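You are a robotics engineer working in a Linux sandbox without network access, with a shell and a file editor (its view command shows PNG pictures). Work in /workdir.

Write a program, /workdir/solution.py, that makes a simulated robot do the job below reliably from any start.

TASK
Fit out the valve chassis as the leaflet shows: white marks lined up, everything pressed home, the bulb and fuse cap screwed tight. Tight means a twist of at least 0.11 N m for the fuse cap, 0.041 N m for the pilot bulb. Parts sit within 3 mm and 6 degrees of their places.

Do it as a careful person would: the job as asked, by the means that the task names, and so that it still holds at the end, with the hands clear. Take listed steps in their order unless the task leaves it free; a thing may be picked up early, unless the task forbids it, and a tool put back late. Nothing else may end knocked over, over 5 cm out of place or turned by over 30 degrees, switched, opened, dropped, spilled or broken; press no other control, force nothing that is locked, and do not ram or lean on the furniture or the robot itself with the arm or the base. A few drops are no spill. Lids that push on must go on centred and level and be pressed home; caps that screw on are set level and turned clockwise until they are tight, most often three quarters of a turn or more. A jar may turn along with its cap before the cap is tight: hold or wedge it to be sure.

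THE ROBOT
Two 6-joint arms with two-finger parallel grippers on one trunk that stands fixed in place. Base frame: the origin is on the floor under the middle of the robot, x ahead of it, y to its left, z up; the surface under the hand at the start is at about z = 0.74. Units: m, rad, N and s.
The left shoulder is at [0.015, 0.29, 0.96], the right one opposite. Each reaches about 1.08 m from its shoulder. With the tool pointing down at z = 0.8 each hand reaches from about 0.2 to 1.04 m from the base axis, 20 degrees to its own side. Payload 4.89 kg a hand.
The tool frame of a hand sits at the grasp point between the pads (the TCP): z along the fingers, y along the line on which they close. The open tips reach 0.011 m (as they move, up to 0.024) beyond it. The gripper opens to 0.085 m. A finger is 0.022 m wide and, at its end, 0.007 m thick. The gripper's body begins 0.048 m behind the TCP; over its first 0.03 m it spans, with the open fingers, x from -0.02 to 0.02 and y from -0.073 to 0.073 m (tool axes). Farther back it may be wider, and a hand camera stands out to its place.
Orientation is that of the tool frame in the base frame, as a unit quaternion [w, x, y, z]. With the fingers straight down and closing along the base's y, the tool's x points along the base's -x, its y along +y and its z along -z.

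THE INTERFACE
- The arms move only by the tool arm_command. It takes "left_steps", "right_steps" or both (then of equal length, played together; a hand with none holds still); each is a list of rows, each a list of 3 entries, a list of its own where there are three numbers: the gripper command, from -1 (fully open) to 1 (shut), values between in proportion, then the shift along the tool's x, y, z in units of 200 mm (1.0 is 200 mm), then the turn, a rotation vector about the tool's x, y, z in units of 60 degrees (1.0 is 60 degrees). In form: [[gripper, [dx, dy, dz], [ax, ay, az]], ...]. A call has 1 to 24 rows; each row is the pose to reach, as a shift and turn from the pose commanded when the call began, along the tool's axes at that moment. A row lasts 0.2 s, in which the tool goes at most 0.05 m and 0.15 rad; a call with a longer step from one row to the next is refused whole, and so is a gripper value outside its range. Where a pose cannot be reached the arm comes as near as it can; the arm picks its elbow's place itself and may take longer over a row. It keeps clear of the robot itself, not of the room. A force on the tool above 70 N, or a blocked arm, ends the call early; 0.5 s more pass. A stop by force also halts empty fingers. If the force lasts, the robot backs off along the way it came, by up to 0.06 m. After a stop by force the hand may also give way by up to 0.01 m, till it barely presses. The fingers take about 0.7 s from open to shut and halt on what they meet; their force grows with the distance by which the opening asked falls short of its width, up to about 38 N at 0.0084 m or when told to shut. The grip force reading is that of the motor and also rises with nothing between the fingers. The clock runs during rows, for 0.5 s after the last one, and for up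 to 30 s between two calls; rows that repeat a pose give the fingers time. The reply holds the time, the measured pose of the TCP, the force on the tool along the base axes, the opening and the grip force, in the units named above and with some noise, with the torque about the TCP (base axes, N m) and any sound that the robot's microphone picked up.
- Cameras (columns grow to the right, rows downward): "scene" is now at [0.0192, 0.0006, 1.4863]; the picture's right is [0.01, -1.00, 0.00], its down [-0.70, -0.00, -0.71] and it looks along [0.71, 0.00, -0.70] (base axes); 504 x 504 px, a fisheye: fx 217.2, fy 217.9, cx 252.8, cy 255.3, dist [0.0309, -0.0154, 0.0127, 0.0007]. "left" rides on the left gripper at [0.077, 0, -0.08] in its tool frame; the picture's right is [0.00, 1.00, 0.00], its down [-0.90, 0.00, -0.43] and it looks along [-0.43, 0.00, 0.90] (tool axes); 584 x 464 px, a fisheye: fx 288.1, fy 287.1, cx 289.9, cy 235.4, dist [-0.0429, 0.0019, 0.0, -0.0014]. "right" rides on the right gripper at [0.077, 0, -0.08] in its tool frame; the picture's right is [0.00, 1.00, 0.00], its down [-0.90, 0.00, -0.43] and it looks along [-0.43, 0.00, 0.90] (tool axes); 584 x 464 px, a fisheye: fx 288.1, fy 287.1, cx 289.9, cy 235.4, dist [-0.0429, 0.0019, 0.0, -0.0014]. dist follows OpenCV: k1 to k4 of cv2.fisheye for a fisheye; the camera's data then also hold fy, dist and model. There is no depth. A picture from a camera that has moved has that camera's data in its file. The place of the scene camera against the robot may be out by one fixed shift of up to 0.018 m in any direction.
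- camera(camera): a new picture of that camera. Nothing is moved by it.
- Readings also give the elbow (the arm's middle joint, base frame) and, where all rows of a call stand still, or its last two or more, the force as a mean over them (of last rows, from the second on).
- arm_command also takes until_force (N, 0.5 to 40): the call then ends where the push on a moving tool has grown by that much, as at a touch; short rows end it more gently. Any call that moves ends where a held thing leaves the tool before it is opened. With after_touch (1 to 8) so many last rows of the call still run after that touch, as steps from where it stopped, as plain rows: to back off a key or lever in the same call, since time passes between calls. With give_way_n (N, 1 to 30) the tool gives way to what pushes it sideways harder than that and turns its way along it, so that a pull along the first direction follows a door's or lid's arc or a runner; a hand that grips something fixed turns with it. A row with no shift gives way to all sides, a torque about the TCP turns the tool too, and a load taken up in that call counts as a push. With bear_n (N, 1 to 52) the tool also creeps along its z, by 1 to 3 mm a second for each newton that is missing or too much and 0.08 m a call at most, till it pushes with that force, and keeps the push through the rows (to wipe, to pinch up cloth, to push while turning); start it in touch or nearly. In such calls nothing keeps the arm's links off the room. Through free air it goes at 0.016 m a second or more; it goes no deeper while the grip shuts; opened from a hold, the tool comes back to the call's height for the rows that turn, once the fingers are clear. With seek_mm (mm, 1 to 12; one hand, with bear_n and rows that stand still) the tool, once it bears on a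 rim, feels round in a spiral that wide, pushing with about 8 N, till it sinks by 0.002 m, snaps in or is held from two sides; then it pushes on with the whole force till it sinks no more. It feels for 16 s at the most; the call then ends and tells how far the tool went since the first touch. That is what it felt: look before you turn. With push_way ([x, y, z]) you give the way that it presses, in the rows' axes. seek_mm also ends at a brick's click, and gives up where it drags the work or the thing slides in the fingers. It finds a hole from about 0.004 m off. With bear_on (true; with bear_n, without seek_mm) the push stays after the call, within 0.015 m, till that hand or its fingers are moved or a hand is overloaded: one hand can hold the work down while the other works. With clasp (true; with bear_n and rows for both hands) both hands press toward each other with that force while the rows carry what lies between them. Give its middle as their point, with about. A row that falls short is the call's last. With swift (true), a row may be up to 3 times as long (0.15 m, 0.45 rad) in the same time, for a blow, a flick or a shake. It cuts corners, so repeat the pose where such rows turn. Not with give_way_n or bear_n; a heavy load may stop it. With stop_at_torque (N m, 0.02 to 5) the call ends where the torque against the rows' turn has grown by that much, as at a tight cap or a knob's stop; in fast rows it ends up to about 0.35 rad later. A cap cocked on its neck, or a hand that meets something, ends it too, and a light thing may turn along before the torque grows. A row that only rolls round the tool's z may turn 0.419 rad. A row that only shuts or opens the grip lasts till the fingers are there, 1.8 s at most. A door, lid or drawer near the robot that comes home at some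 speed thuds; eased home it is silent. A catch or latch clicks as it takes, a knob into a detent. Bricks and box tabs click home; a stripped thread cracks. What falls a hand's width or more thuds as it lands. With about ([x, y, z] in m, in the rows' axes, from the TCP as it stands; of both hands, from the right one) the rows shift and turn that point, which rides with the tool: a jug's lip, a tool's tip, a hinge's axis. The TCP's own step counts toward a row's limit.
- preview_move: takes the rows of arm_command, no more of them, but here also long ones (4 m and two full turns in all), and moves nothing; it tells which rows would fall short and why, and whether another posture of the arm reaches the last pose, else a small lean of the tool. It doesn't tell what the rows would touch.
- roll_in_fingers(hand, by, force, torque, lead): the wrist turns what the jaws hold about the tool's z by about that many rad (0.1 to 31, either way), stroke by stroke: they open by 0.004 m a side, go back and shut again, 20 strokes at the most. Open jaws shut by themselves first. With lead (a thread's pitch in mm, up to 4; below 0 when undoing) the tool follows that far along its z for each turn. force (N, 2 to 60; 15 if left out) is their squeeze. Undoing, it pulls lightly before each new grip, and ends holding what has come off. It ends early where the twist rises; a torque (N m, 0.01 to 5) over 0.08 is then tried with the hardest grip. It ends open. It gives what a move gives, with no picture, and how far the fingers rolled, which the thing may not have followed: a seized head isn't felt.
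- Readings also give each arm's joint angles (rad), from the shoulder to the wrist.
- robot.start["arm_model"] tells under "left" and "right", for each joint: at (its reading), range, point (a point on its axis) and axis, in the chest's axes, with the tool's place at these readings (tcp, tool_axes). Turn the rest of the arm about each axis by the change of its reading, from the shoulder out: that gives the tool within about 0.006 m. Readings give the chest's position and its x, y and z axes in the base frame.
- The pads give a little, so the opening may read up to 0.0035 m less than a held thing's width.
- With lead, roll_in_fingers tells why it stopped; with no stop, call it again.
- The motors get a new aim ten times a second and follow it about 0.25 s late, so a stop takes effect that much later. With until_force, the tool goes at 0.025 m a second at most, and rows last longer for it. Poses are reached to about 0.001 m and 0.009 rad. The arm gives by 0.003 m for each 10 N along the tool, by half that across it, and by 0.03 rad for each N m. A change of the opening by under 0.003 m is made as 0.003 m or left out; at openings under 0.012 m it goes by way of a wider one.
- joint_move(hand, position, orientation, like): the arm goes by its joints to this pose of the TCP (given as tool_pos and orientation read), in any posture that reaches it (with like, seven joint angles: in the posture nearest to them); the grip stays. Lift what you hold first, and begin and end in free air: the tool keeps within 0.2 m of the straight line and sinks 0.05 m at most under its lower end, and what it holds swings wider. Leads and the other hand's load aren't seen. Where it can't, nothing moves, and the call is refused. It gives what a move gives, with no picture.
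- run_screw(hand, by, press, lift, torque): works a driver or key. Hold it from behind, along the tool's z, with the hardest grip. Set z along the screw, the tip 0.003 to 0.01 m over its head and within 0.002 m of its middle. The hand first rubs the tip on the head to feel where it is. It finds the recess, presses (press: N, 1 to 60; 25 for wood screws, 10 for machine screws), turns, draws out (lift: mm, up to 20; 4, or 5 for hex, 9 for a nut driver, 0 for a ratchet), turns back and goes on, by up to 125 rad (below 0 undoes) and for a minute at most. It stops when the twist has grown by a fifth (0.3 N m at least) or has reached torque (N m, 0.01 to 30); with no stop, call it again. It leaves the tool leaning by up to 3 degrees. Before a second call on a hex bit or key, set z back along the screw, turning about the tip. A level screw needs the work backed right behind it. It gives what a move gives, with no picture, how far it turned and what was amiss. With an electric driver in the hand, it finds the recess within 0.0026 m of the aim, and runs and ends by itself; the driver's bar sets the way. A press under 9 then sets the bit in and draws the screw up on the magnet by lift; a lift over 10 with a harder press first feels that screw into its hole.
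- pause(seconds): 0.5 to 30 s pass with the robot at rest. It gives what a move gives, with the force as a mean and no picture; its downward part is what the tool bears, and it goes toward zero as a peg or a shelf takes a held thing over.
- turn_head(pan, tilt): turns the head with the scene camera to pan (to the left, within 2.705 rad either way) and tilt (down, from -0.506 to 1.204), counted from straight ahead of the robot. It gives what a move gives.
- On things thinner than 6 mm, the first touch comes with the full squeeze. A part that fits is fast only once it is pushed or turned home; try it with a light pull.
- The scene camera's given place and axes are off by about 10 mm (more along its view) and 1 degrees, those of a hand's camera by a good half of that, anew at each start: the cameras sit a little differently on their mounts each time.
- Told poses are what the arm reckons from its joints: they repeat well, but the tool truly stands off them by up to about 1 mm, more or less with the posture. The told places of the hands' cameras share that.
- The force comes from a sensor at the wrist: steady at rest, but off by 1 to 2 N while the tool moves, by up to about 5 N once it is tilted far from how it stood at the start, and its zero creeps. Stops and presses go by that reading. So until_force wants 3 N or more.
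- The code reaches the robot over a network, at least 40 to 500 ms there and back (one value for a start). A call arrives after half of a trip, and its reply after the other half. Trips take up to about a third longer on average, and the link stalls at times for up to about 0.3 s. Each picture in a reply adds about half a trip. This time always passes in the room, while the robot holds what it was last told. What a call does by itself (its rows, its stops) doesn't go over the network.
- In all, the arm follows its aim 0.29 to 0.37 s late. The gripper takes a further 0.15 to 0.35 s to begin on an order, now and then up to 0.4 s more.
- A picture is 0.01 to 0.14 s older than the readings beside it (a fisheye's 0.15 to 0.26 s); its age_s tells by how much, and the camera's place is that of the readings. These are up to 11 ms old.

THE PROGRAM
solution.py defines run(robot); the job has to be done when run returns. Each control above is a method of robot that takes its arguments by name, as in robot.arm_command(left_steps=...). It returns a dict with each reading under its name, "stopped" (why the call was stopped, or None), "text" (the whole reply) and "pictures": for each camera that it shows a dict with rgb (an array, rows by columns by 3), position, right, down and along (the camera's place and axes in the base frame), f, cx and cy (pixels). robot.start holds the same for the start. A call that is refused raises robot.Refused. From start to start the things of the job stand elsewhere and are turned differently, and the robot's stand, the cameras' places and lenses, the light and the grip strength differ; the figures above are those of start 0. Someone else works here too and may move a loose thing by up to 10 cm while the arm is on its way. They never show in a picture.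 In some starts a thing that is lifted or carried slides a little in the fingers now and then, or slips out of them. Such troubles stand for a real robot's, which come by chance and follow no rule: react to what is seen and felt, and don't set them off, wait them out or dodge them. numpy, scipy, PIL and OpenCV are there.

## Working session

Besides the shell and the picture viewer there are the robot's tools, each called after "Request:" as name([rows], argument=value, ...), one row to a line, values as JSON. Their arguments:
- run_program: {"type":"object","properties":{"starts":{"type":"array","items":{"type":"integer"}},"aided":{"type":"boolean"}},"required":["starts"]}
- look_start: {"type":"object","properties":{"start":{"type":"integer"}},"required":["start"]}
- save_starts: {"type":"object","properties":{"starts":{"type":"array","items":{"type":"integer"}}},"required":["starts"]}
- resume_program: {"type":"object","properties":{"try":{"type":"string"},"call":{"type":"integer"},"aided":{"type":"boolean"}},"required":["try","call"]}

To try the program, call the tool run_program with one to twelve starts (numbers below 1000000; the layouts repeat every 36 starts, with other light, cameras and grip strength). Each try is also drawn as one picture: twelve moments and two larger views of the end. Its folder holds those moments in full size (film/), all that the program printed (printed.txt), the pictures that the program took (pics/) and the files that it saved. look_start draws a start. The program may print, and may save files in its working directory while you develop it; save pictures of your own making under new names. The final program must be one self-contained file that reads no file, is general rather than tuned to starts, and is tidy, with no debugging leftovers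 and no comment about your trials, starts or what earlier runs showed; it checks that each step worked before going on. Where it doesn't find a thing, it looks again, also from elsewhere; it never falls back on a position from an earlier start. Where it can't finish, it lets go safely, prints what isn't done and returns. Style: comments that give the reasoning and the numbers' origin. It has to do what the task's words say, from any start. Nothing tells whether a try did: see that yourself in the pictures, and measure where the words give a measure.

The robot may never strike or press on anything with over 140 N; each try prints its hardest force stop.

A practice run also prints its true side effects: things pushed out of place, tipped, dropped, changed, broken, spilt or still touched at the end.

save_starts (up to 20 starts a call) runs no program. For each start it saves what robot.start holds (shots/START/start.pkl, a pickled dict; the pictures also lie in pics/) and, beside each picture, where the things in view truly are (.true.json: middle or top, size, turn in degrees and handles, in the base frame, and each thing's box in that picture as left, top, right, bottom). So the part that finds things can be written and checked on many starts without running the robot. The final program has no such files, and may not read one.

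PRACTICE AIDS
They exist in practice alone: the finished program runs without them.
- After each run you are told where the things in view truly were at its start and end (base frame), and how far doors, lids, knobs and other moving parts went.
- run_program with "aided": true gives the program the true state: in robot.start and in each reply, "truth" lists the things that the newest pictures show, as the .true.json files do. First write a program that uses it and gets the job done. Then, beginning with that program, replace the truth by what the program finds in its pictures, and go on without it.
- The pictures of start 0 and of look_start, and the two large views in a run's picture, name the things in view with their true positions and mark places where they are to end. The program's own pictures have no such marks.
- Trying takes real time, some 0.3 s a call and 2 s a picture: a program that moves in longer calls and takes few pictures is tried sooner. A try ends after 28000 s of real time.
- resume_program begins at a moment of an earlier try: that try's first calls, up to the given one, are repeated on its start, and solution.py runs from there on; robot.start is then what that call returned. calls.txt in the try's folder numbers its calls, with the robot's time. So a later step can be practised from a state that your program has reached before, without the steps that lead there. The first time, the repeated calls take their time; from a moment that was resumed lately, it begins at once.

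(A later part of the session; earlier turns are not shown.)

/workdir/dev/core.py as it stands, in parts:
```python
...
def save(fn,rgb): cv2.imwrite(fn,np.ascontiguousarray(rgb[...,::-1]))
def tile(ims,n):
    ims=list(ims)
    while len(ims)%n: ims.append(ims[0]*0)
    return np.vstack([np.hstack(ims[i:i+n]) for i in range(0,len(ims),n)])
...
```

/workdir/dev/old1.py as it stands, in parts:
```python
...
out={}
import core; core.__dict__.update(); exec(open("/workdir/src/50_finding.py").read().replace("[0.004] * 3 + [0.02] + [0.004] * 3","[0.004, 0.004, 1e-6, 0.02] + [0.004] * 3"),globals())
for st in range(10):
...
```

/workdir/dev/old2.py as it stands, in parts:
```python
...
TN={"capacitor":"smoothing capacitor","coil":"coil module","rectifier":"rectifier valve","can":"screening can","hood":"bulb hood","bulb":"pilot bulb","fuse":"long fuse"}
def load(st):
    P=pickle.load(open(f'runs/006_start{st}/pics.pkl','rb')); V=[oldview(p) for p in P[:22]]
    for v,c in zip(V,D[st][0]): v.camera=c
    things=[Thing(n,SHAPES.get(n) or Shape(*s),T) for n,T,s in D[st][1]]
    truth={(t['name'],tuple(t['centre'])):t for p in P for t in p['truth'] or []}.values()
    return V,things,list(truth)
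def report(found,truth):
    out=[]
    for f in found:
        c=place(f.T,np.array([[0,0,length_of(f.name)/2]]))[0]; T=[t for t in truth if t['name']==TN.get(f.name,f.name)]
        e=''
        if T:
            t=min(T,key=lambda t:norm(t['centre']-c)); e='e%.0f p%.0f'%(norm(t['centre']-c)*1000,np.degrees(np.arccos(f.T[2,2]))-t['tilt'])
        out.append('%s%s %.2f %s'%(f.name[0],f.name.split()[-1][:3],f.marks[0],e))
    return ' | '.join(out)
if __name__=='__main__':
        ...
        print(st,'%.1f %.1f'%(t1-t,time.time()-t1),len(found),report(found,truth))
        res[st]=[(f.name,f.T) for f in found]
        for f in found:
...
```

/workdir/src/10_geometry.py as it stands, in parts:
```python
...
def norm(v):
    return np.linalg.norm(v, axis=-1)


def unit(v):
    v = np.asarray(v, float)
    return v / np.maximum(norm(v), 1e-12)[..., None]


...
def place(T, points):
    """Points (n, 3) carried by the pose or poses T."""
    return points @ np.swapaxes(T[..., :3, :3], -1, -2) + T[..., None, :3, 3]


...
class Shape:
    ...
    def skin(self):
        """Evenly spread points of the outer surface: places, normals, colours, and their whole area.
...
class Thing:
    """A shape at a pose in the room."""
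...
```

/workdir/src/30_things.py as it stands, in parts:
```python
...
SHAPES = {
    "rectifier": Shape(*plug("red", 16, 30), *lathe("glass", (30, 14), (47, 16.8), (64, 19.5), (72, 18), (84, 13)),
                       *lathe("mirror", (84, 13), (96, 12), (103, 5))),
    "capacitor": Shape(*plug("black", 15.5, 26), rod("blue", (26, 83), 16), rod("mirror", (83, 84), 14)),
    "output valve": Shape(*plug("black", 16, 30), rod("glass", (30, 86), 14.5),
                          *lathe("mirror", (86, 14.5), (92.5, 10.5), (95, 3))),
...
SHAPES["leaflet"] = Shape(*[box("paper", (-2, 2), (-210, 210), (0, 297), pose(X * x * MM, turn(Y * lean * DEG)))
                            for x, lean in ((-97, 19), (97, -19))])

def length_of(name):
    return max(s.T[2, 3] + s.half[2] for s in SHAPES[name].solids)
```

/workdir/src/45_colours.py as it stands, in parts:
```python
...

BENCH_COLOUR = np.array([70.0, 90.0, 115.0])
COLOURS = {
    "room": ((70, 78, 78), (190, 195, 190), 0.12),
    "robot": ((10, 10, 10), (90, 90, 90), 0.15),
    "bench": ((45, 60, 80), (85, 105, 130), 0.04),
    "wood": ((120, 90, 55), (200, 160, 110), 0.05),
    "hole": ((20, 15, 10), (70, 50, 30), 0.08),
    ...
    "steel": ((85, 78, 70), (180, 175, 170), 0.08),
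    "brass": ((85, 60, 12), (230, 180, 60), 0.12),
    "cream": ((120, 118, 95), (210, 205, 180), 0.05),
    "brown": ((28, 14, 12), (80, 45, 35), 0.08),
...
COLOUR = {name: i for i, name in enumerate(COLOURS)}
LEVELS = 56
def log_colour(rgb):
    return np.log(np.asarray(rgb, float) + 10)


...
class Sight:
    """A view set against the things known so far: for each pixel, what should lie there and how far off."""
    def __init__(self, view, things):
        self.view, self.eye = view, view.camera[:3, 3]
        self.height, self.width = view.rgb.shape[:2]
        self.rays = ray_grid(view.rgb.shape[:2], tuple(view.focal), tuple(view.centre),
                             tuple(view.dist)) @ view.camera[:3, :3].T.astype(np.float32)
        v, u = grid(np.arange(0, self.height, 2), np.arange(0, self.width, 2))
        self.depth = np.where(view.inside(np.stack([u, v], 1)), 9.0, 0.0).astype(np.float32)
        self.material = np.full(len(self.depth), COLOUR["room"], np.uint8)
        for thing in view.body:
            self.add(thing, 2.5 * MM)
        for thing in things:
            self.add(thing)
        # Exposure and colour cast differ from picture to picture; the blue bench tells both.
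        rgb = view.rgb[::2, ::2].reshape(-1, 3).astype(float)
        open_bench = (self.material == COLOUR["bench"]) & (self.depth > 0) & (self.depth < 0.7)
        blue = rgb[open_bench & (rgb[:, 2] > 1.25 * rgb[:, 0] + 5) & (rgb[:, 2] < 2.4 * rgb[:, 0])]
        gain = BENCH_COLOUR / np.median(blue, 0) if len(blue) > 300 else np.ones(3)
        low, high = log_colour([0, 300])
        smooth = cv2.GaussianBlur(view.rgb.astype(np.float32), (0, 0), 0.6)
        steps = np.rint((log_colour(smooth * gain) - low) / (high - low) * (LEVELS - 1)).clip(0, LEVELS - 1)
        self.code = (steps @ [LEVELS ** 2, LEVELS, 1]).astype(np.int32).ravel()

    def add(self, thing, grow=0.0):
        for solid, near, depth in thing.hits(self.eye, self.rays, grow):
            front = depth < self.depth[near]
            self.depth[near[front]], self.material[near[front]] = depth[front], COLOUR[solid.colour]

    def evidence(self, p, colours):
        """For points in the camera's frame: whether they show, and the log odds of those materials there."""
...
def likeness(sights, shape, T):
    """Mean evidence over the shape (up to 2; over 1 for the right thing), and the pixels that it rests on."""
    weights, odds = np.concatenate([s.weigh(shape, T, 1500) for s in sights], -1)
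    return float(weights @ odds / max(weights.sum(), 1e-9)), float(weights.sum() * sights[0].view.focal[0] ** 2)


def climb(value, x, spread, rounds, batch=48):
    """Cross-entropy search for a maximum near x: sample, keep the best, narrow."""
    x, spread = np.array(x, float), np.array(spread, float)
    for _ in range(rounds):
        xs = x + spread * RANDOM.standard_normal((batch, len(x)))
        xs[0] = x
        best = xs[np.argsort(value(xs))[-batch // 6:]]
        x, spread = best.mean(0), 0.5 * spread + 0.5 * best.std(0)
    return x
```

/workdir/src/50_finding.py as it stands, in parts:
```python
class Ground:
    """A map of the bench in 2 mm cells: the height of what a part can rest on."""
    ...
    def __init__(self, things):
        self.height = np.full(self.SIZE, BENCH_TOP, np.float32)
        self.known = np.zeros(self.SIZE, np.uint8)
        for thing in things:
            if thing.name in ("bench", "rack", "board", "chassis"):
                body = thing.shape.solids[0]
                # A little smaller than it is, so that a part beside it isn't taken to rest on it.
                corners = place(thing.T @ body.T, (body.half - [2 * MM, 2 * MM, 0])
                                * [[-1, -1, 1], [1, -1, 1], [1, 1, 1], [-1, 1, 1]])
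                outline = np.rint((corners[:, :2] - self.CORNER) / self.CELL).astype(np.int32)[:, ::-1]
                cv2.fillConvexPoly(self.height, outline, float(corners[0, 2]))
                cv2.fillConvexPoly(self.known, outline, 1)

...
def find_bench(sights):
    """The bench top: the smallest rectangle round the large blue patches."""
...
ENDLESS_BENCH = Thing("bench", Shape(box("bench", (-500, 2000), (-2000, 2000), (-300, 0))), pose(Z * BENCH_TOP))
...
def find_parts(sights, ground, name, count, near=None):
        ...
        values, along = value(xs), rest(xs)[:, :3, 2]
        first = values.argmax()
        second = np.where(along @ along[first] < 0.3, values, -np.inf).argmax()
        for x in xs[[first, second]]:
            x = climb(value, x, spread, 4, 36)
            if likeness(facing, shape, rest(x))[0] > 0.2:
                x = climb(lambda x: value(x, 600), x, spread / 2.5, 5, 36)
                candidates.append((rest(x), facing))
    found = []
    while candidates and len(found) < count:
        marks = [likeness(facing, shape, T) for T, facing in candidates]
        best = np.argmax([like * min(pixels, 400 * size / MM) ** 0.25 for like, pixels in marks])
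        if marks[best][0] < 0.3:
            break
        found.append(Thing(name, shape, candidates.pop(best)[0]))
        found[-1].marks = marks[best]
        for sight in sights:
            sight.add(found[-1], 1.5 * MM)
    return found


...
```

View /workdir/tmp/a.png

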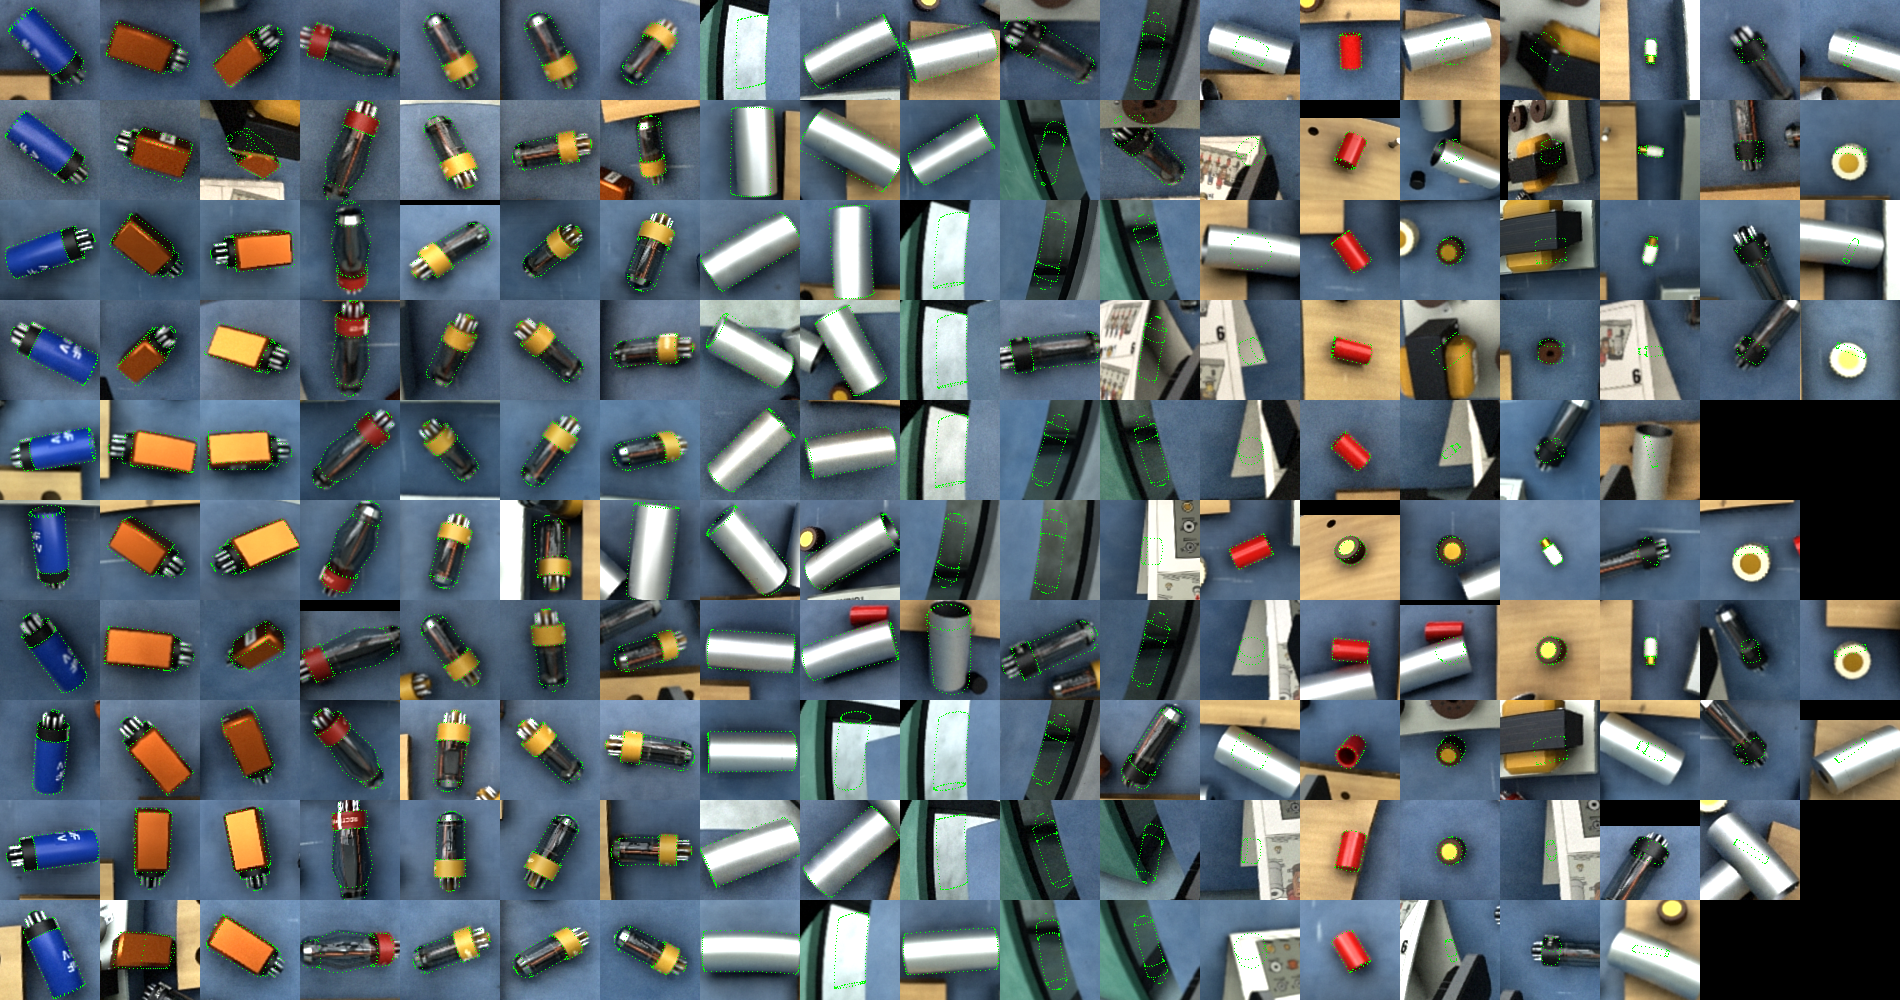

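```bash
cd /workdir; cat > /tmp/v.py <<'E'
import sys; sys.path.insert(0,'/workdir/dev')
from old2 import *
ims=[]
for st in range(9):
    V,things,truth=load(st)
    S=[Sight(v,[ENDLESS_BENCH]) for v in V[:12]]
    for s in S: s.material[s.material==COLOUR['bench']]=COLOUR['room']
    chart,pts=Ground([ENDLESS_BENCH]).chart(S,'bench',0.0,3)
    im=np.dstack([np.clip((chart+2.5)*56,0,255)]*3).astype(np.uint8); im[chart>0.3,2]=255; im[chart>0.3,0]=60
    b=things[0]; c=place(b.T,b.shape.solids[0].half*[[-1,-1,1],[1,-1,1],[1,1,1],[-1,1,1]]); cv2.polylines(im,[np.rint((c[:,:2]-Ground.CORNER)/0.006)[:,::-1].astype(np.int32)],True,(255,0,0))
    ims.append(cv2.resize(im[::-1,::-1],None,fx=1.7,fy=1.7))
save('tmp/a.png',tile(ims,3))
E
python /tmp/v.py
```

```text
(no output)
```

View /workdir/tmp/a.png

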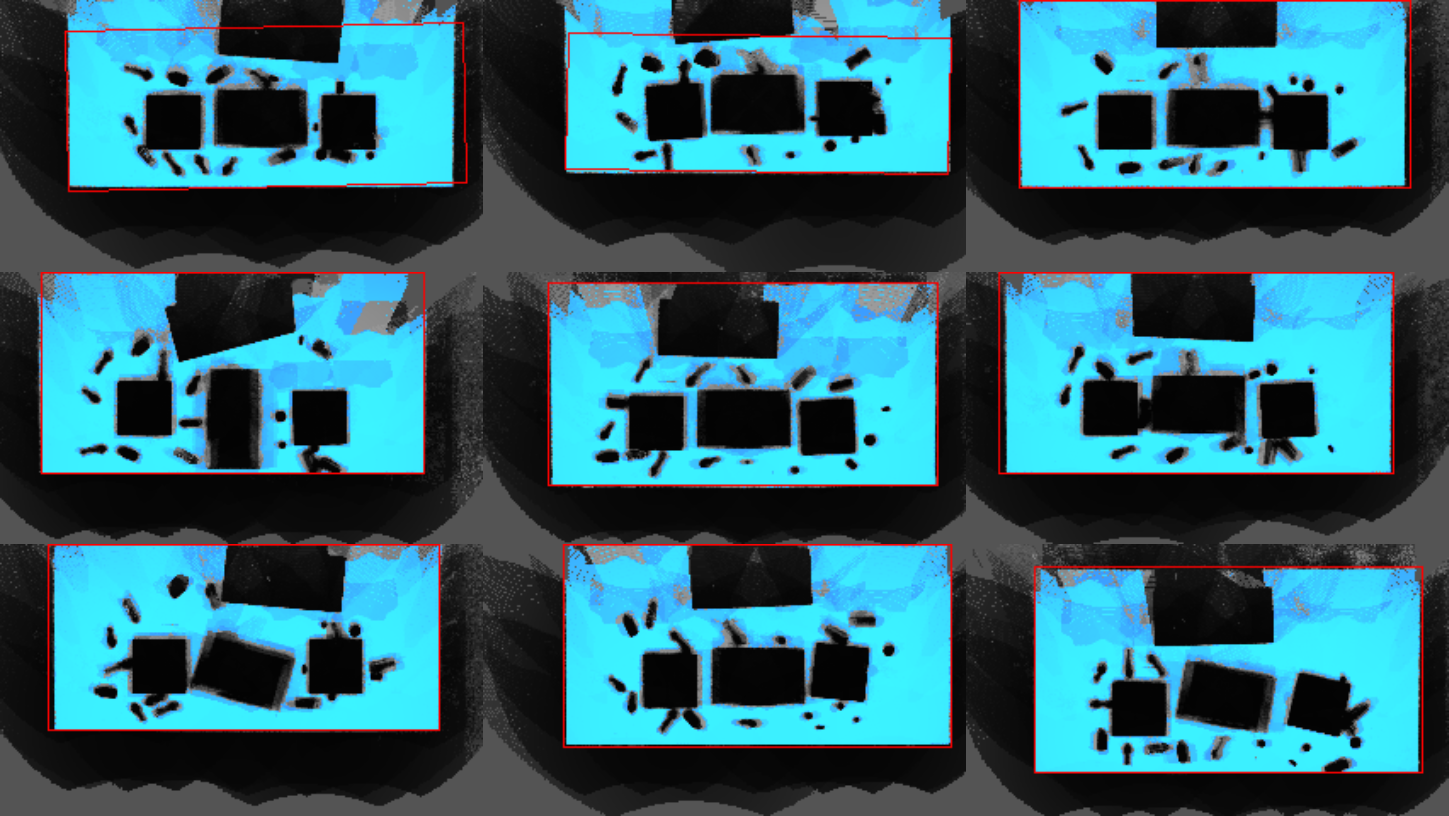

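```bash
cd /workdir; python - <<'E'
s=open('/workdir/src/45_colours.py').read()
s=s.replace('''        for thing in things:
            self.add(thing)
''','''        for thing in things:
            self.add(thing, {"leaflet": 6 * MM, "bench": -5 * MM}.get(thing.name, 0.5 * MM))
        self.depth[self.material == COLOUR["room"]] = 0
''')
s=s.replace('''def climb(''','''def halo(sights, shape, T):
    """Mean evidence just outside the shape's outline: high where it is only a piece of something larger."""
    points, normals, colours = (a[:1500] for a in shape.skin[:3])
    total, count = 0.0, 1e-9
    for sight in sights:
        seen_from = inv(sight.view.camera) @ T
        p = place(seen_from, points + 4 * MM * normals)
        grazing = np.abs(np.sum(unit(p) * (normals @ seen_from[:3, :3].T), 1)) < 0.3
        shows, odds = sight.evidence(p, colours)
        weight = grazing * shows / np.sum(p * p, 1)
        total, count = total + weight @ odds, count + weight.sum()
    return total / count


def climb(''')
open('/workdir/src/45_colours.py','w').write(s)
s=open('/workdir/src/50_finding.py').read()
s=s.replace('''        marks = [likeness(facing, shape, T) for T, facing in candidates]
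        best = np.argmax([like * min(pixels, 400 * size / MM) ** 0.25 for like, pixels in marks])''','''        marks = [(*likeness(facing, shape, T), halo(facing, shape, T)) for T, facing in candidates]
        best = np.argmax([(like - 0.7 * max(around + 0.5, 0)) * min(pixels, 400 * size / MM) ** 0.25
                          for like, pixels, around in marks])''')
open('/workdir/src/50_finding.py','w').write(s)
s=open('/workdir/dev/old2.py').read()
s=s.replace("'%s%s %.2f %s'%(f.name[0],f.name.split()[-1][:3],f.marks[0],e)","'%s%s %.1f/%.1f %s'%(f.name[0],f.name.split()[-1][:2],f.marks[0],f.marks[2],e)")
s=s.replace('''    truth={''','''    S=[Sight(v,[ENDLESS_BENCH]) for v in V[:12]]
    for s in S: s.material[s.material==COLOUR['bench']]=COLOUR['room']
    things[0]=find_bench(S)
    truth={''')
s=s.replace("    return ' | '.join(out)","    return '|'.join(out)")
s=s.replace("        res[st]=[(f.name,f.T) for f in found]","        res[st]=[(f.name,f.T,f.marks) for f in found]")
open('/workdir/dev/old2.py','w').write(s)
E
python dev/old2.py 0 1 2 3 4 5 6 7 8 9 | cut -d'|' -f8-
```

```text
cca 1.4/-1.2 e2 p0|cca 1.2/-2.0 e4 p-9|cca 1.1/-1.7 e1 p-0|ova 1.5/-0.9 e3 p-0|ova 1.4/-1.0 e2 p-1|tkn 1.7/-1.0 |hho 1.8/-2.5 e1 p-2|skn 1.3/-1.3 |skn 1.1/-1.4 |bbu 1.2/-2.4 e1 p-8|fca 1.6/-2.0 e2 p6|ffu 1.8/-0.3 e71 p79
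cca 1.3/-1.2 e3 p0|cca 1.2/-2.0 e2 p-1|cca 1.2/-1.7 e4 p-2|ova 1.4/-1.7 e2 p1|ova 1.1/-0.9 e3 p0|tkn 1.3/-2.2 |hho 1.8/-2.5 e1 p2|skn 0.8/-1.6 |skn 1.1/-1.3 |bbu 1.8/-1.1 e559 p11|fca 1.3/-2.4 e1 p9|ffu 1.7/-0.5 e79 p81
cca 1.6/-1.4 e1 p-2|cca 1.5/-1.5 e3 p2|cca 1.2/-2.0 e2 p-9|ova 1.3/-1.8 e2 p0|ova 1.5/-1.0 e423 p7|tkn 0.5/-0.6 |hho 1.9/-2.4 e1 p-3|skn 1.2/-0.7 |skn 1.2/-1.7 |bbu 1.2/-2.4 e1 p-4|fca 1.7/-0.2 e894 p67|ffu 1.8/-2.5 e1 p2
cca 1.7/-0.6 e2 p-1|cca 1.5/-1.3 e3 p-0|cca 1.3/-1.7 e1 p-2|ova 1.2/-1.9 e1 p-0|ova 1.1/-2.1 e2 p-1|tkn 1.6/-0.7 |hho 1.7/-2.4 e1 p-4|skn 0.5/-2.4 e116 p90|skn 0.8/-2.3 e316 p82|bbu 1.3/-2.5 e3 p-7|fca 2.0/-0.2 e497 p104|ffu 1.8/-0.6 e116 p66
cca 1.7/-1.5 e1 p-1|cca 1.4/-1.4 e2 p-0|cca 0.9/-1.9 e2 p-1|ova 1.2/-0.9 e4 p-0|ova 0.9/-2.0 e2 p-0|tkn 1.9/-0.2 |hho 1.8/-2.4 e1 p-1|skn 1.4/-1.3 |skn 1.3/-0.8 |bbu 1.1/-2.3 e2 p-3|fca 1.3/-2.4 e2 p6|ffu 1.7/-0.6 e197 p114
cca 1.5/-0.9 e3 p3|cca 1.4/-1.3 e1 p-0|ova 1.1/-1.6 e1 p-1|ova 0.8/-2.0 e1 p0|tkn 1.4/-1.5 |hho 1.8/-2.5 e1 p-4|skn 0.7/-2.5 |skn 0.5/-2.5 |bbu 1.4/-2.4 e1 p-1|fca 1.3/-2.5 e1 p7|ffu 1.8/-0.4 e203 p97
cca 1.6/-1.8 e1 p-1|cca 1.5/-0.9 e1 p-2|cca 1.0/-1.5 e3 p-47|ova 1.5/-1.2 e2 p-0|ova 1.4/-1.7 e2 p-1|tkn 1.7/-1.5 |hho 1.8/-2.4 e1 p-6|skn 1.1/-1.3 |skn 1.4/-2.4 |bbu 1.6/-2.3 e0 p-5|fca 1.4/-2.3 e1 p10|ffu 1.8/-0.3 e222 p112
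cca 1.4/-2.0 e2 p-1|cca 1.1/-1.5 e2 p1|cca 0.9/-2.1 e2 p0|ova 1.3/-0.8 e3 p-1|ova 1.0/-0.9 e3 p0|tkn 0.5/-1.0 |hho 1.5/-2.5 e1 p-178|skn 1.2/-0.8 e212 p174|skn 1.0/-1.3 e231 p92|bbu 1.0/-2.5 e1 p0|fca 1.2/-2.4 e1 p1|ffu 1.7/-2.5 e1 p1
cca 1.7/-1.2 e1 p-1|cca 1.5/-0.6 e2 p0|cca 1.2/-1.1 e4 p-9|ova 1.7/-0.9 e202 p-11|ova 1.0/-1.5 e2 p1|tkn 1.8/-0.2 |hho 1.7/-2.4 e1 p-1|skn 1.2/-1.5 |skn 1.2/-0.9 |bbu 1.2/-2.4 e1 p-11|fca 1.6/-1.8 e2 p96|ffu 1.7/-1.2 e208 p63
cca 1.7/-1.5 e1 p2|cca 1.4/-1.4 e1 p2|cca 1.2/-1.9 e2 p-1|ova 0.9/-2.0 e2 p-2|ova 1.5/-0.9 e450 p-7|tkn 2.0/0.9 |hho 1.8/-2.3 e1 p-5|skn 1.2/-1.4 e468 p75|skn 0.5/-1.4 e464 p108|bbu 1.2/-2.4 e1 p-5|fca 1.3/-2.4 e1 p0|ffu 1.9/-0.5 e173 p108
```

View /workdir/tmp/a.png

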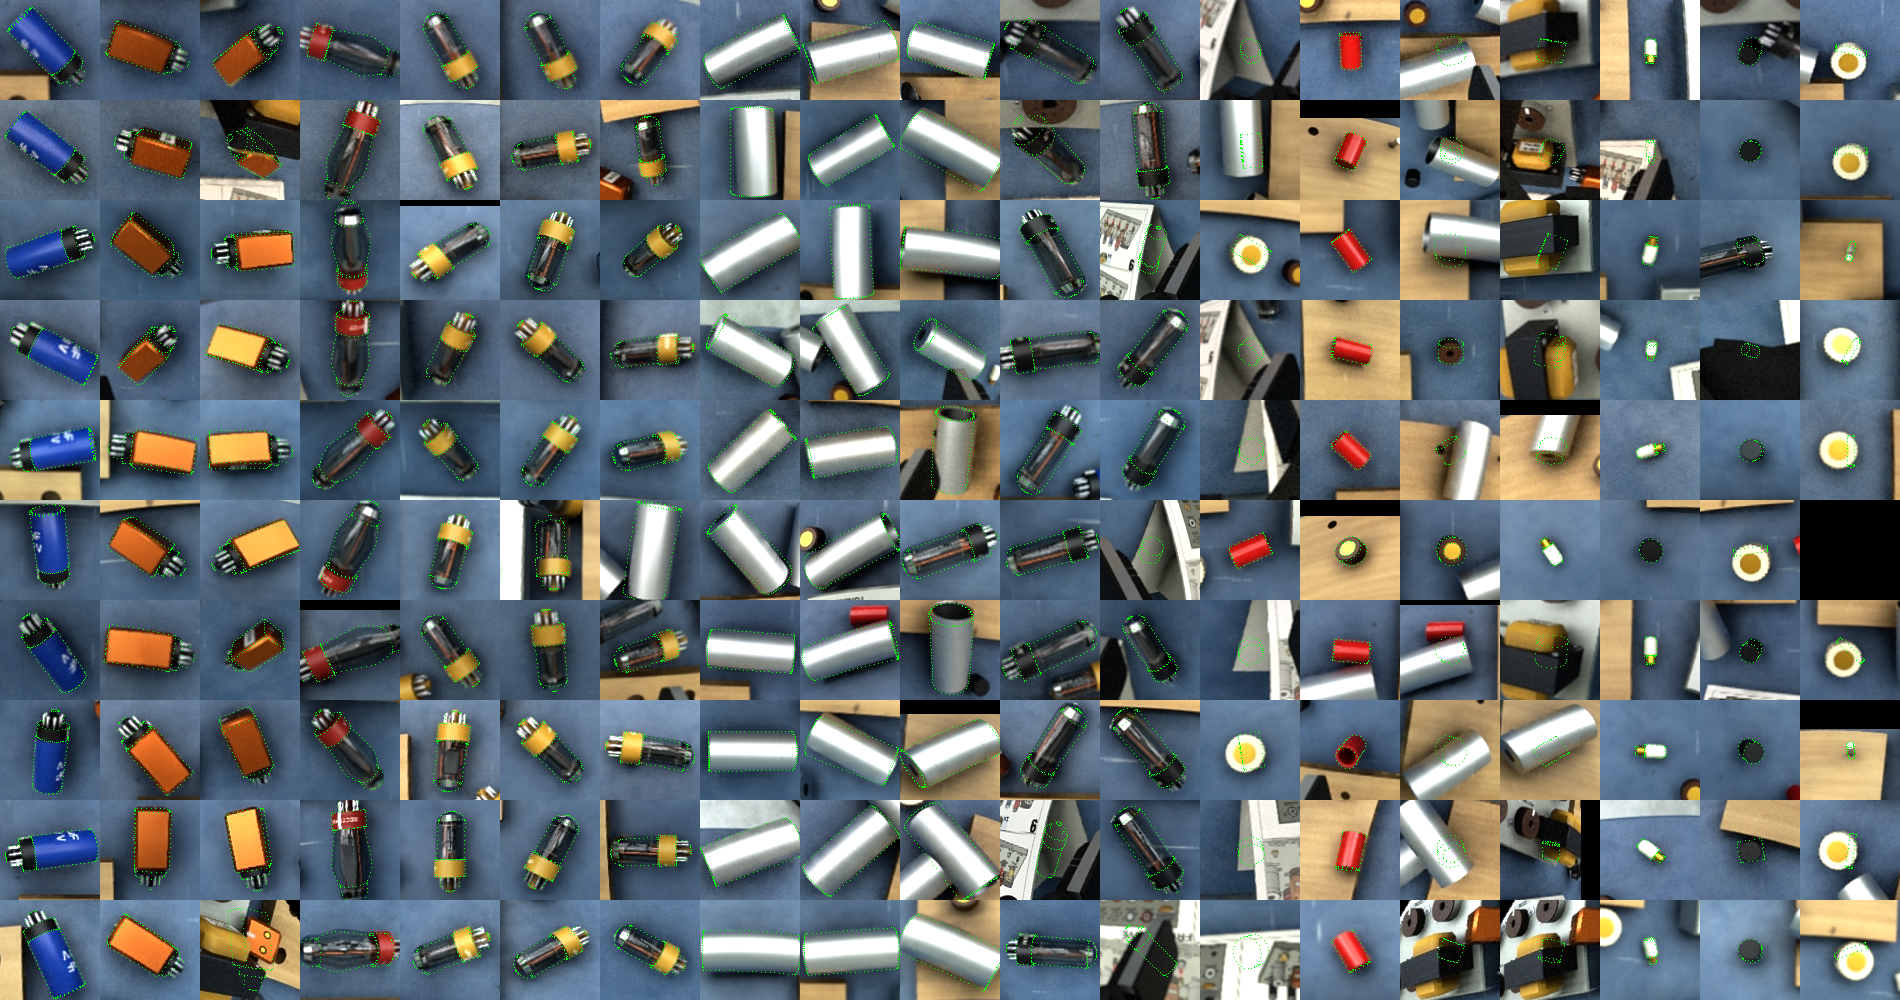

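```bash
cd /workdir; python - <<'E'
s=open('/workdir/src/45_colours.py').read()
s=s.replace('"cream": ((120, 118, 95), (210, 205, 180), 0.05)','"cream": ((130, 125, 100), (270, 260, 225), 0.06)').replace('"brass": ((85, 60, 12), (230, 180, 60), 0.12)','"brass": ((85, 60, 14), (260, 215, 80), 0.12)')
s=s.replace('''        self.view, self.eye = view, view.camera[:3, 3]
''','''        self.view, self.eye, self.things = view, view.camera[:3, 3], []
''').replace('''    def add(self, thing, grow=0.0):
''','''    def add(self, thing, grow=0.0):
        self.things.append(thing)
''')
open('/workdir/src/45_colours.py','w').write(s)
s=open('/workdir/src/50_finding.py').read()
s=s.replace('''    found = []
    while candidates and len(found) < count:
''','''    found = []
    while len(found) < count:
        # Two things can't be in one place.
        candidates = [(T, facing) for T, facing in candidates if not any(
            np.mean(thing.gap(place(T, shape.skin[0][:200]), 0.0) < -2.5 * MM) > 0.04
            for thing in facing[0].things if thing.name != "board")]
        if not candidates:
            break
''')
open('/workdir/src/50_finding.py','w').write(s)
s=open('/workdir/src/30_things.py').read()
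s=s.replace('''                            for x, lean in ((-97, 19), (97, -19))])''','''                            for x, lean in ((-97, 19), (97, -19))],
                          box("bench", (-90, 90), (-205, 205), (0, 12)))''')
open('/workdir/src/30_things.py','w').write(s)
E
cat > dev/colfit.py <<'E'
import sys; sys.path.insert(0,'/workdir/dev')
from core import *
def gather(S,things,acc):
    low,high=log_colour([0,300])
    for t in things:
        pts,nor,col=t.shape.skin[:3]
        for s in S:
            M=inv(s.view.camera)@t.T; p=place(M,pts); d=norm(p); f=-np.sum(p*(nor@M[:3,:3].T),1)/d
            uv=np.rint(s.view.pixels(p)).astype(int); u=uv[:,0].clip(0,s.width-1); v=uv[:,1].clip(0,s.height-1); b=(v>>1)*(s.width//2)+(u>>1)
            ok=(f>0.25)&(d<s.depth[b]+(0.003 if t.name!='leaflet' else 0.02))&(d<0.45)&(RANDOM.random(len(f))<f*0.3*np.minimum(1,(0.25/d)**2))
            c=s.code[v*s.width+u][ok]; l=np.stack([c//LEVELS**2,c//LEVELS%LEVELS,c%LEVELS],1)/(LEVELS-1)*(high-low)+low
            for k in np.unique(col[ok]): acc.setdefault(list(COLOURS)[k],[]).append(l[col[ok]==k])
def fit(acc):
    ims=[]
    for k in COLOURS:
        if k not in acc: print(f'    "{k}": {COLOURS[k]},'); continue
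        L=np.vstack(acc[k]); w=np.ones(len(L))
        for _ in range(15):
            m=w@L/w.sum(); d=L-m; C=(d.T*w)@d/len(L); e,U=np.linalg.eigh(C); sc=(e[0]+e[1])/2; a=U[:,2]*np.sign(U[:,2].sum())*np.sqrt(max(e[2]-sc,1e-6))
            cov=np.outer(a,a)+np.eye(3)*sc; w=8/(5+np.sum(d@np.linalg.inv(cov)*d,1))
        c=lambda x:tuple(int(round(v)) for v in np.exp(x)-10)
        print(f'    "{k}": ({c(m-a*7**.5/2)}, {c(m+a*7**.5/2)}, {max(np.sqrt(sc)*1.15,0.035):.3f}),')
if __name__=='__main__':
    from old2 import *
    R=pickle.load(open('tmp/old2.pkl','rb')); acc={}
    for st in R:
        V,things,truth=load(st); good=[]
        for n,T,m in R[st]:
            c=place(T,np.array([[0,0,length_of(n)/2]]))[0]; tt=[t for t in truth if t['name']==TN.get(n,n)]
            if (tt and min(norm(t['centre']-c) for t in tt)<0.006) or ('knob' in n and abs(T[2,2])>0.9 and m[2]<-1.2 and m[1]>300): good.append(Thing(n,SHAPES[n],T))
        S=[Sight(v,things+good) for v in V[2:14]+V[17:19]]; gather(S,things+good,acc)
    fit(acc)
E
cat > dev/setcol.py <<'E'
import sys
new=sys.stdin.read(); s=open('/workdir/src/45_colours.py').read(); a=s.index('COLOURS = {\n')+12; b=s.index('}\nCOLOUR =')
open('/workdir/src/45_colours.py','w').write(s[:a]+new+s[b:]); print(new)
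E
python dev/old2.py 0 1 2 3 4 5 6 7 8 9 | cut -d'|' -f13-; python dev/colfit.py > tmp/col.txt; python dev/setcol.py < tmp/col.txt;  python dev/old1.py | grep rack; python dev/old2.py 0 1 2 3 4 5 6 7 8 9
```

```text
tkn 0.6/-1.4 |hho 1.8/-2.5 e1 p-2|skn 0.3/-2.5 |bbu 1.2/-2.4 e1 p-8|fca 1.6/-2.2 e1 p2|ffu 1.7/-2.3 e1 p2
tkn 0.9/-2.3 |hho 1.8/-2.4 e0 p-4|bbu 1.4/-2.4 e0 p4|fca 1.3/-2.4 e2 p8|ffu 2.0/-0.3 e611 p13
tkn 0.6/-0.5 |hho 1.8/-2.4 e1 p0|skn 0.6/-2.5 |bbu 1.1/-2.3 e1 p-3|fca 1.3/-0.6 e209 p97|ffu 1.8/-2.5 e1 p1
tkn 0.8/-1.1 |hho 1.7/-2.4 e1 p-4|skn 0.5/-2.4 e116 p88|bbu 1.2/-2.5 e4 p-4|fca 2.0/-0.3 e497 p109|ffu 1.7/-2.5 e1 p0
tkn 0.5/-0.7 |hho 1.8/-2.4 e1 p-1|skn 0.3/-2.4 |bbu 1.0/-2.3 e2 p-2|fca 1.3/-2.4 e1 p2|ffu 1.4/-2.2 e2 p4
skn 0.5/-2.5 |bbu 1.3/-2.4 e1 p-2|fca 1.3/-2.5 e1 p5|ffu 1.6/-2.5 e1 p2
tkn 0.9/-2.2 |hho 1.7/-2.4 e1 p-1|skn 0.4/-2.3 |bbu 1.6/-2.3 e0 p-5|fca 1.4/-2.3 e1 p8|ffu 1.6/-2.4 e1 p2
tkn 0.5/-1.2 |hho 1.5/-2.5 e1 p-179|skn 0.6/-2.5 e284 p4|skn 0.3/-2.5 e0 p0|bbu 1.0/-2.5 e0 p-2|fca 1.2/-2.4 e0 p0|ffu 1.7/-2.5 e1 p1
tkn 0.7/-1.1 |hho 1.7/-2.4 e1 p-1|skn 0.3/-2.5 |bbu 1.1/-2.4 e1 p-8|fca 1.6/-1.9 e2 p93|ffu 1.5/-2.5 e1 p2
tkn 1.8/0.2 |hho 1.8/-2.3 e1 p-4|skn 1.4/-2.0 e612 p98|bbu 1.2/-1.5 e68 p-23|fca 1.3/-2.4 e1 p1|ffu 1.7/-2.5 e2 p2
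    "room": ((70, 78, 78), (190, 195, 190), 0.12),
    "robot": ((10, 10, 10), (90, 90, 90), 0.15),
    "bench": ((54, 71, 91), (89, 111, 138), 0.035),
    "wood": ((141, 115, 77), (214, 176, 121), 0.035),
    "hole": ((23, 14, 4), (91, 71, 43), 0.081),
    "deck": ((98, 103, 97), (226, 228, 221), 0.035),
    "side": ((23, 31, 38), (71, 79, 82), 0.051),
    "socket": ((36, 26, 20), (95, 82, 77), 0.052),
    "paper": ((68, 68, 64), (316, 304, 288), 0.042),
    "black": ((8, 9, 10), (51, 54, 57), 0.072),
    "dark": ((3, 4, 4), (69, 72, 75), 0.069),
    "red": ((104, 12, 9), (198, 68, 64), 0.198),
    "maroon": ((38, 0, 0), (80, 25, 22), 0.231),
    "yellow": ((104, 79, 30), (221, 175, 81), 0.132),
    "blue": ((11, 32, 97), (57, 81, 157), 0.103),
    "copper": ((61, 26, 9), (238, 134, 56), 0.214),
    "glass": ((19, 23, 26), (79, 81, 84), 0.116),
    "mirror": ((18, 24, 30), (108, 116, 122), 0.114),
    "pins": ((38, 39, 39), (154, 155, 155), 0.114),
    "silver": ((82, 89, 91), (253, 253, 255), 0.040),
    "steel": ((90, 78, 59), (208, 196, 181), 0.046),
    "brass": ((77, 61, 22), (253, 220, 97), 0.185),
    "cream": ((130, 131, 122), (263, 261, 246), 0.035),
    "brown": ((18, 9, 5), (115, 91, 65), 0.183),

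    rack [0.774 0.24 ] -0 l1.76    board [ 0.774 -0.38 ] 90 l1.28    leaflet [ 1.26  -0.143] -2 l1.02  t 1.8 4.6
    rack [0.81  0.178] 4 l1.76    board [ 0.823 -0.428] -0 l1.38    leaflet [ 1.278 -0.039] -8 l0.54  t 1.7 3.8
    rack [0.774 0.29 ] 0 l1.76    board [ 0.774 -0.329] -0 l1.43    leaflet [ 1.277 -0.036] -0 l0.85  t 1.7 3.7
    rack [0.723 0.34 ] 0 l1.74    board [ 0.693 -0.279] 1 l1.58    leaflet [1.278 0.064] -2 l0.90  t 1.7 4.5
    rack [0.673 0.241] 0 l1.76    board [ 0.66  -0.366] 2 l1.31  t 1.9 3.3
    rack [0.724 0.34 ] 0 l1.76    board [ 0.719 -0.284] 3 l1.70  t 1.8 3.9
    rack [0.773 0.29 ] -0 l1.74    board [ 0.772 -0.334] 89 l1.54    leaflet [ 1.255 -0.136] -9 l0.44  t 1.9 4.7
    rack [0.723 0.19 ] -0 l1.76    board [ 0.754 -0.409] 84 l1.27    leaflet [ 1.278 -0.076] -2 l1.22  t 1.9 4.8
    rack [0.623 0.24 ] 0 l1.76    board [ 0.639 -0.395] 76 l1.47    leaflet [ 0.246 -0.558] -29 l1.42  t 1.9 4.9
    rack [0.773 0.19 ] 0 l1.73    board [ 0.774 -0.43 ] -0 l1.17  t 2.0 4.4
0 0.7 6.3 19 cca 1.4/-1.6 e2 p-1|cco 1.4/-1.9 e2 p-4|cco 1.3/-1.9 e2 p-2|rre 1.3/-2.1 e0 p2|sva 1.3/-1.4 e2 p1|sva 1.2/-1.7 e1 p-0|sva 1.2/-1.7 e1 p0|cca 1.6/-1.4 e2 p0|cca 1.4/-1.6 e2 p2|cca 1.3/-2.0 e1 p0|ova 1.7/-0.6 e3 p2|ova 1.7/-0.9 e4 p0|tkn 1.7/0.6 |hho 1.9/-2.3 e1 p3|skn 1.7/-1.9 |skn 1.2/-2.4 |bbu 1.2/0.4 e291 p0|fca 1.8/-1.5 e2 p1|ffu 1.5/-1.2 e72 p77
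1 0.7 5.7 19 cca 1.6/-1.7 e1 p-2|cco 1.2/-1.7 e1 p-3|cco 1.1/-1.6 e2 p-1|rre 1.3/-2.2 e1 p0|sva 1.3/-1.9 e1 p0|sva 1.2/-1.6 e1 p-1|sva 0.9/-0.9 e3 p1|cca 1.4/-0.6 e395 p1|cca 1.3/-0.8 e1 p0|cca 1.2/-1.4 e1 p-0|ova 1.7/-1.5 e4 p2|ova 1.3/-0.6 e2 p0|tkn 1.7/-0.8 |hho 2.0/-2.4 e1 p-1|skn 1.2/-1.2 |skn 1.1/-2.0 |bbu 1.9/0.1 e343 p-17|fca 1.5/-2.3 e1 p5|ffu 1.7/-2.5 e1 p1
2 0.7 5.9 19 cca 1.4/-2.2 e1 p-1|cco 1.3/-2.0 e2 p-6|cco 1.2/-1.9 e1 p-5|rre 1.1/-1.2 e4 p7|sva 1.3/-1.1 e2 p-1|sva 1.2/-1.9 e2 p1|sva 1.2/-1.4 e2 p-0|cca 1.5/-2.0 e2 p-33|cca 1.5/-1.7 e1 p-1|cca 1.4/-0.8 e281 p35|ova 1.6/-1.7 e2 p0|ova 1.3/-1.7 e2 p0|tkn 1.8/0.2 |hho 1.9/-2.4 e1 p-4|skn 1.2/-2.5 |skn 1.2/-2.5 |bbu 1.3/-0.8 e421 p-24|fca 1.3/-0.6 e212 p101|ffu 1.9/-2.5 e1 p1
3 0.7 5.9 19 cca 1.5/-2.0 e1 p-0|cco 1.4/-2.0 e1 p-8|cco 1.2/-1.6 e4 p-1|rre 1.2/-1.6 e1 p-1|sva 1.4/-1.1 e3 p-3|sva 1.1/-1.8 e1 p0|sva 1.0/-1.2 e1 p-1|cca 1.8/-0.8 e4 p3|cca 1.5/-1.1 e5 p-3|cca 1.5/-0.6 e364 p-8|ova 1.5/-1.7 e1 p1|ova 1.3/-2.1 e2 p-1|tkn 1.9/0.7 |hho 1.9/-2.3 e0 p0|skn 1.3/-1.8 e115 p92|skn 1.2/-1.6 e2 p171|bbu 1.9/-0.2 e337 p5|fca 2.0/-0.2 e511 p72|ffu 1.9/-2.5 e2 p1
4 0.6 5.7 19 cca 1.5/-1.6 e1 p-0|cco 1.3/-1.8 e3 p-12|cco 1.2/-1.7 e3 p-6|rre 1.3/-1.6 e1 p1|sva 1.4/-1.4 e2 p-0|sva 1.3/-1.9 e2 p1|sva 1.2/-1.2 e2 p0|cca 1.6/-2.0 e2 p0|cca 1.4/-1.5 e1 p-1|cca 1.4/-0.7 e397 p2|ova 1.6/-0.7 e5 p0|ova 1.2/-1.7 e2 p1|tkn 1.8/0.3 |hho 1.9/-2.2 e1 p1|skn 1.1/-2.2 |skn 1.0/-2.5 |bbu 1.3/0.3 e522 p6|fca 1.5/-2.1 e1 p0|ffu 1.5/-0.9 e200 p116
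5 0.6 5.4 18 cca 1.5/-1.2 e0 p-0|cco 1.4/-2.1 e2 p-3|cco 1.3/-1.8 e3 p-8|rre 1.0/-1.7 e2 p2|sva 1.3/-0.7 e1 p-3|sva 1.2/-1.7 e1 p0|cca 1.6/-0.8 e3 p1|cca 1.5/-1.3 e1 p1|cca 1.5/-1.4 e2 p-3|ova 1.4/-1.6 e2 p-0|ova 1.3/-2.0 e1 p0|tkn 2.0/1.3 |hho 1.9/-2.4 e2 p-8|skn 1.5/-1.9 |skn 1.2/-2.5 |bbu 1.4/-0.2 e533 p30|fca 1.6/-2.5 e1 p2|ffu 1.6/-0.9 e203 p104
6 0.6 5.7 19 cca 1.4/-2.1 e0 p-3|cco 1.4/-1.9 e2 p-3|cco 0.8/-2.1 e1 p-6|rre 1.2/-1.9 e1 p0|sva 1.2/-1.6 e1 p0|sva 1.2/-1.7 e2 p1|sva 1.2/-0.3 e1 p-2|cca 1.6/-2.0 e1 p-0|cca 1.4/-1.1 e2 p-1|cca 1.4/-0.5 e408 p-77|ova 1.6/-1.1 e3 p-0|ova 1.6/-1.2 e3 p-0|tkn 1.9/0.2 |hho 1.9/-2.3 e2 p0|skn 1.4/-1.7 |skn 1.3/-1.5 |bbu 1.7/-2.4 e1 p-2|fca 1.7/-2.0 e1 p3|ffu 1.7/-2.4 e2 p1
7 0.7 6.0 19 cca 1.3/-1.9 e1 p-2|cco 1.3/-1.8 e2 p-2|cco 1.0/-1.9 e2 p-5|rre 1.3/-1.6 e1 p-1|sva 1.4/-1.1 e1 p-2|sva 1.2/-1.8 e2 p-1|sva 1.2/-1.8 e0 p1|cca 1.4/-2.3 e1 p-1|cca 1.1/-1.8 e2 p-0|cca 1.4/-0.1 e283 p7|ova 1.6/-0.9 e3 p1|ova 1.4/-0.8 e3 p-0|tkn 1.8/0.5 |hho 1.5/-2.5 e1 p-3|skn 1.3/-2.5 e284 p2|skn 1.2/-2.5 e1 p4|bbu 1.9/-0.6 e498 p-15|fca 1.6/-2.3 e0 p2|ffu 1.9/-2.5 e1 p2
8 0.7 6.5 19 cca 1.5/-2.0 e1 p0|cco 1.5/-2.0 e3 p-2|cco 1.3/-1.5 e2 p-4|rre 1.2/-1.6 e1 p1|sva 1.2/-1.7 e1 p1|sva 1.1/-2.0 e1 p-1|sva 1.1/-1.3 e3 p-1|cca 1.5/-1.1 e2 p-7|cca 1.6/-0.8 e9 p14|cca 1.3/-0.7 e416 p-77|ova 1.4/-1.4 e2 p0|ova 1.3/-1.1 e4 p0|tkn 1.8/1.2 |hho 1.9/-2.2 e1 p1|skn 1.1/-2.5 |skn 1.0/-2.5 |bbu 1.2/-0.6 e513 p-22|fca 1.7/-1.7 e2 p91|ffu 2.0/-0.5 e348 p103
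9 0.7 6.2 19 cca 1.5/-1.3 e1 p-1|cco 1.3/-1.7 e1 p-4|cco 0.9/-1.7 e4 p-36|rre 1.2/-1.5 e2 p1|sva 1.3/-1.1 e1 p-1|sva 1.2/-1.7 e1 p-1|sva 1.0/-1.8 e1 p1|cca 1.5/-1.8 e1 p1|cca 1.4/-1.4 e1 p1|cca 1.3/-1.9 e2 p-0|ova 1.5/-1.0 e5 p4|ova 1.3/-1.9 e2 p0|tkn 2.0/1.2 |hho 1.9/-2.3 e2 p1|skn 1.1/-2.5 e1 p3|skn 1.1/-0.3 e153 p97|bbu 1.2/-0.0 e248 p-25|fca 1.6/-2.1 e0 p1|ffu 1.8/-2.5 e2 p1Traceback (most recent call last):
  File "/workdir/dev/old2.py", line 33, in <module>
    c=place(f.T,np.array([[0,0,length_of(f.name)/2]]))[0]; s=min((s for s in S if s.faces(c) and likeness([s],f.shape,f.T)[1]>20),key=lambda s:norm(s.eye-c))
                                                             ~~~^^^^^^^^^^^^^^^^^^^^^^^^^^^^^^^^^^^^^^^^^^^^^^^^^^^^^^^^^^^^^^^^^^^^^^^^^^^^^^^^^^^^^^^^^^^^^
ValueError: min() iterable argument is empty
```

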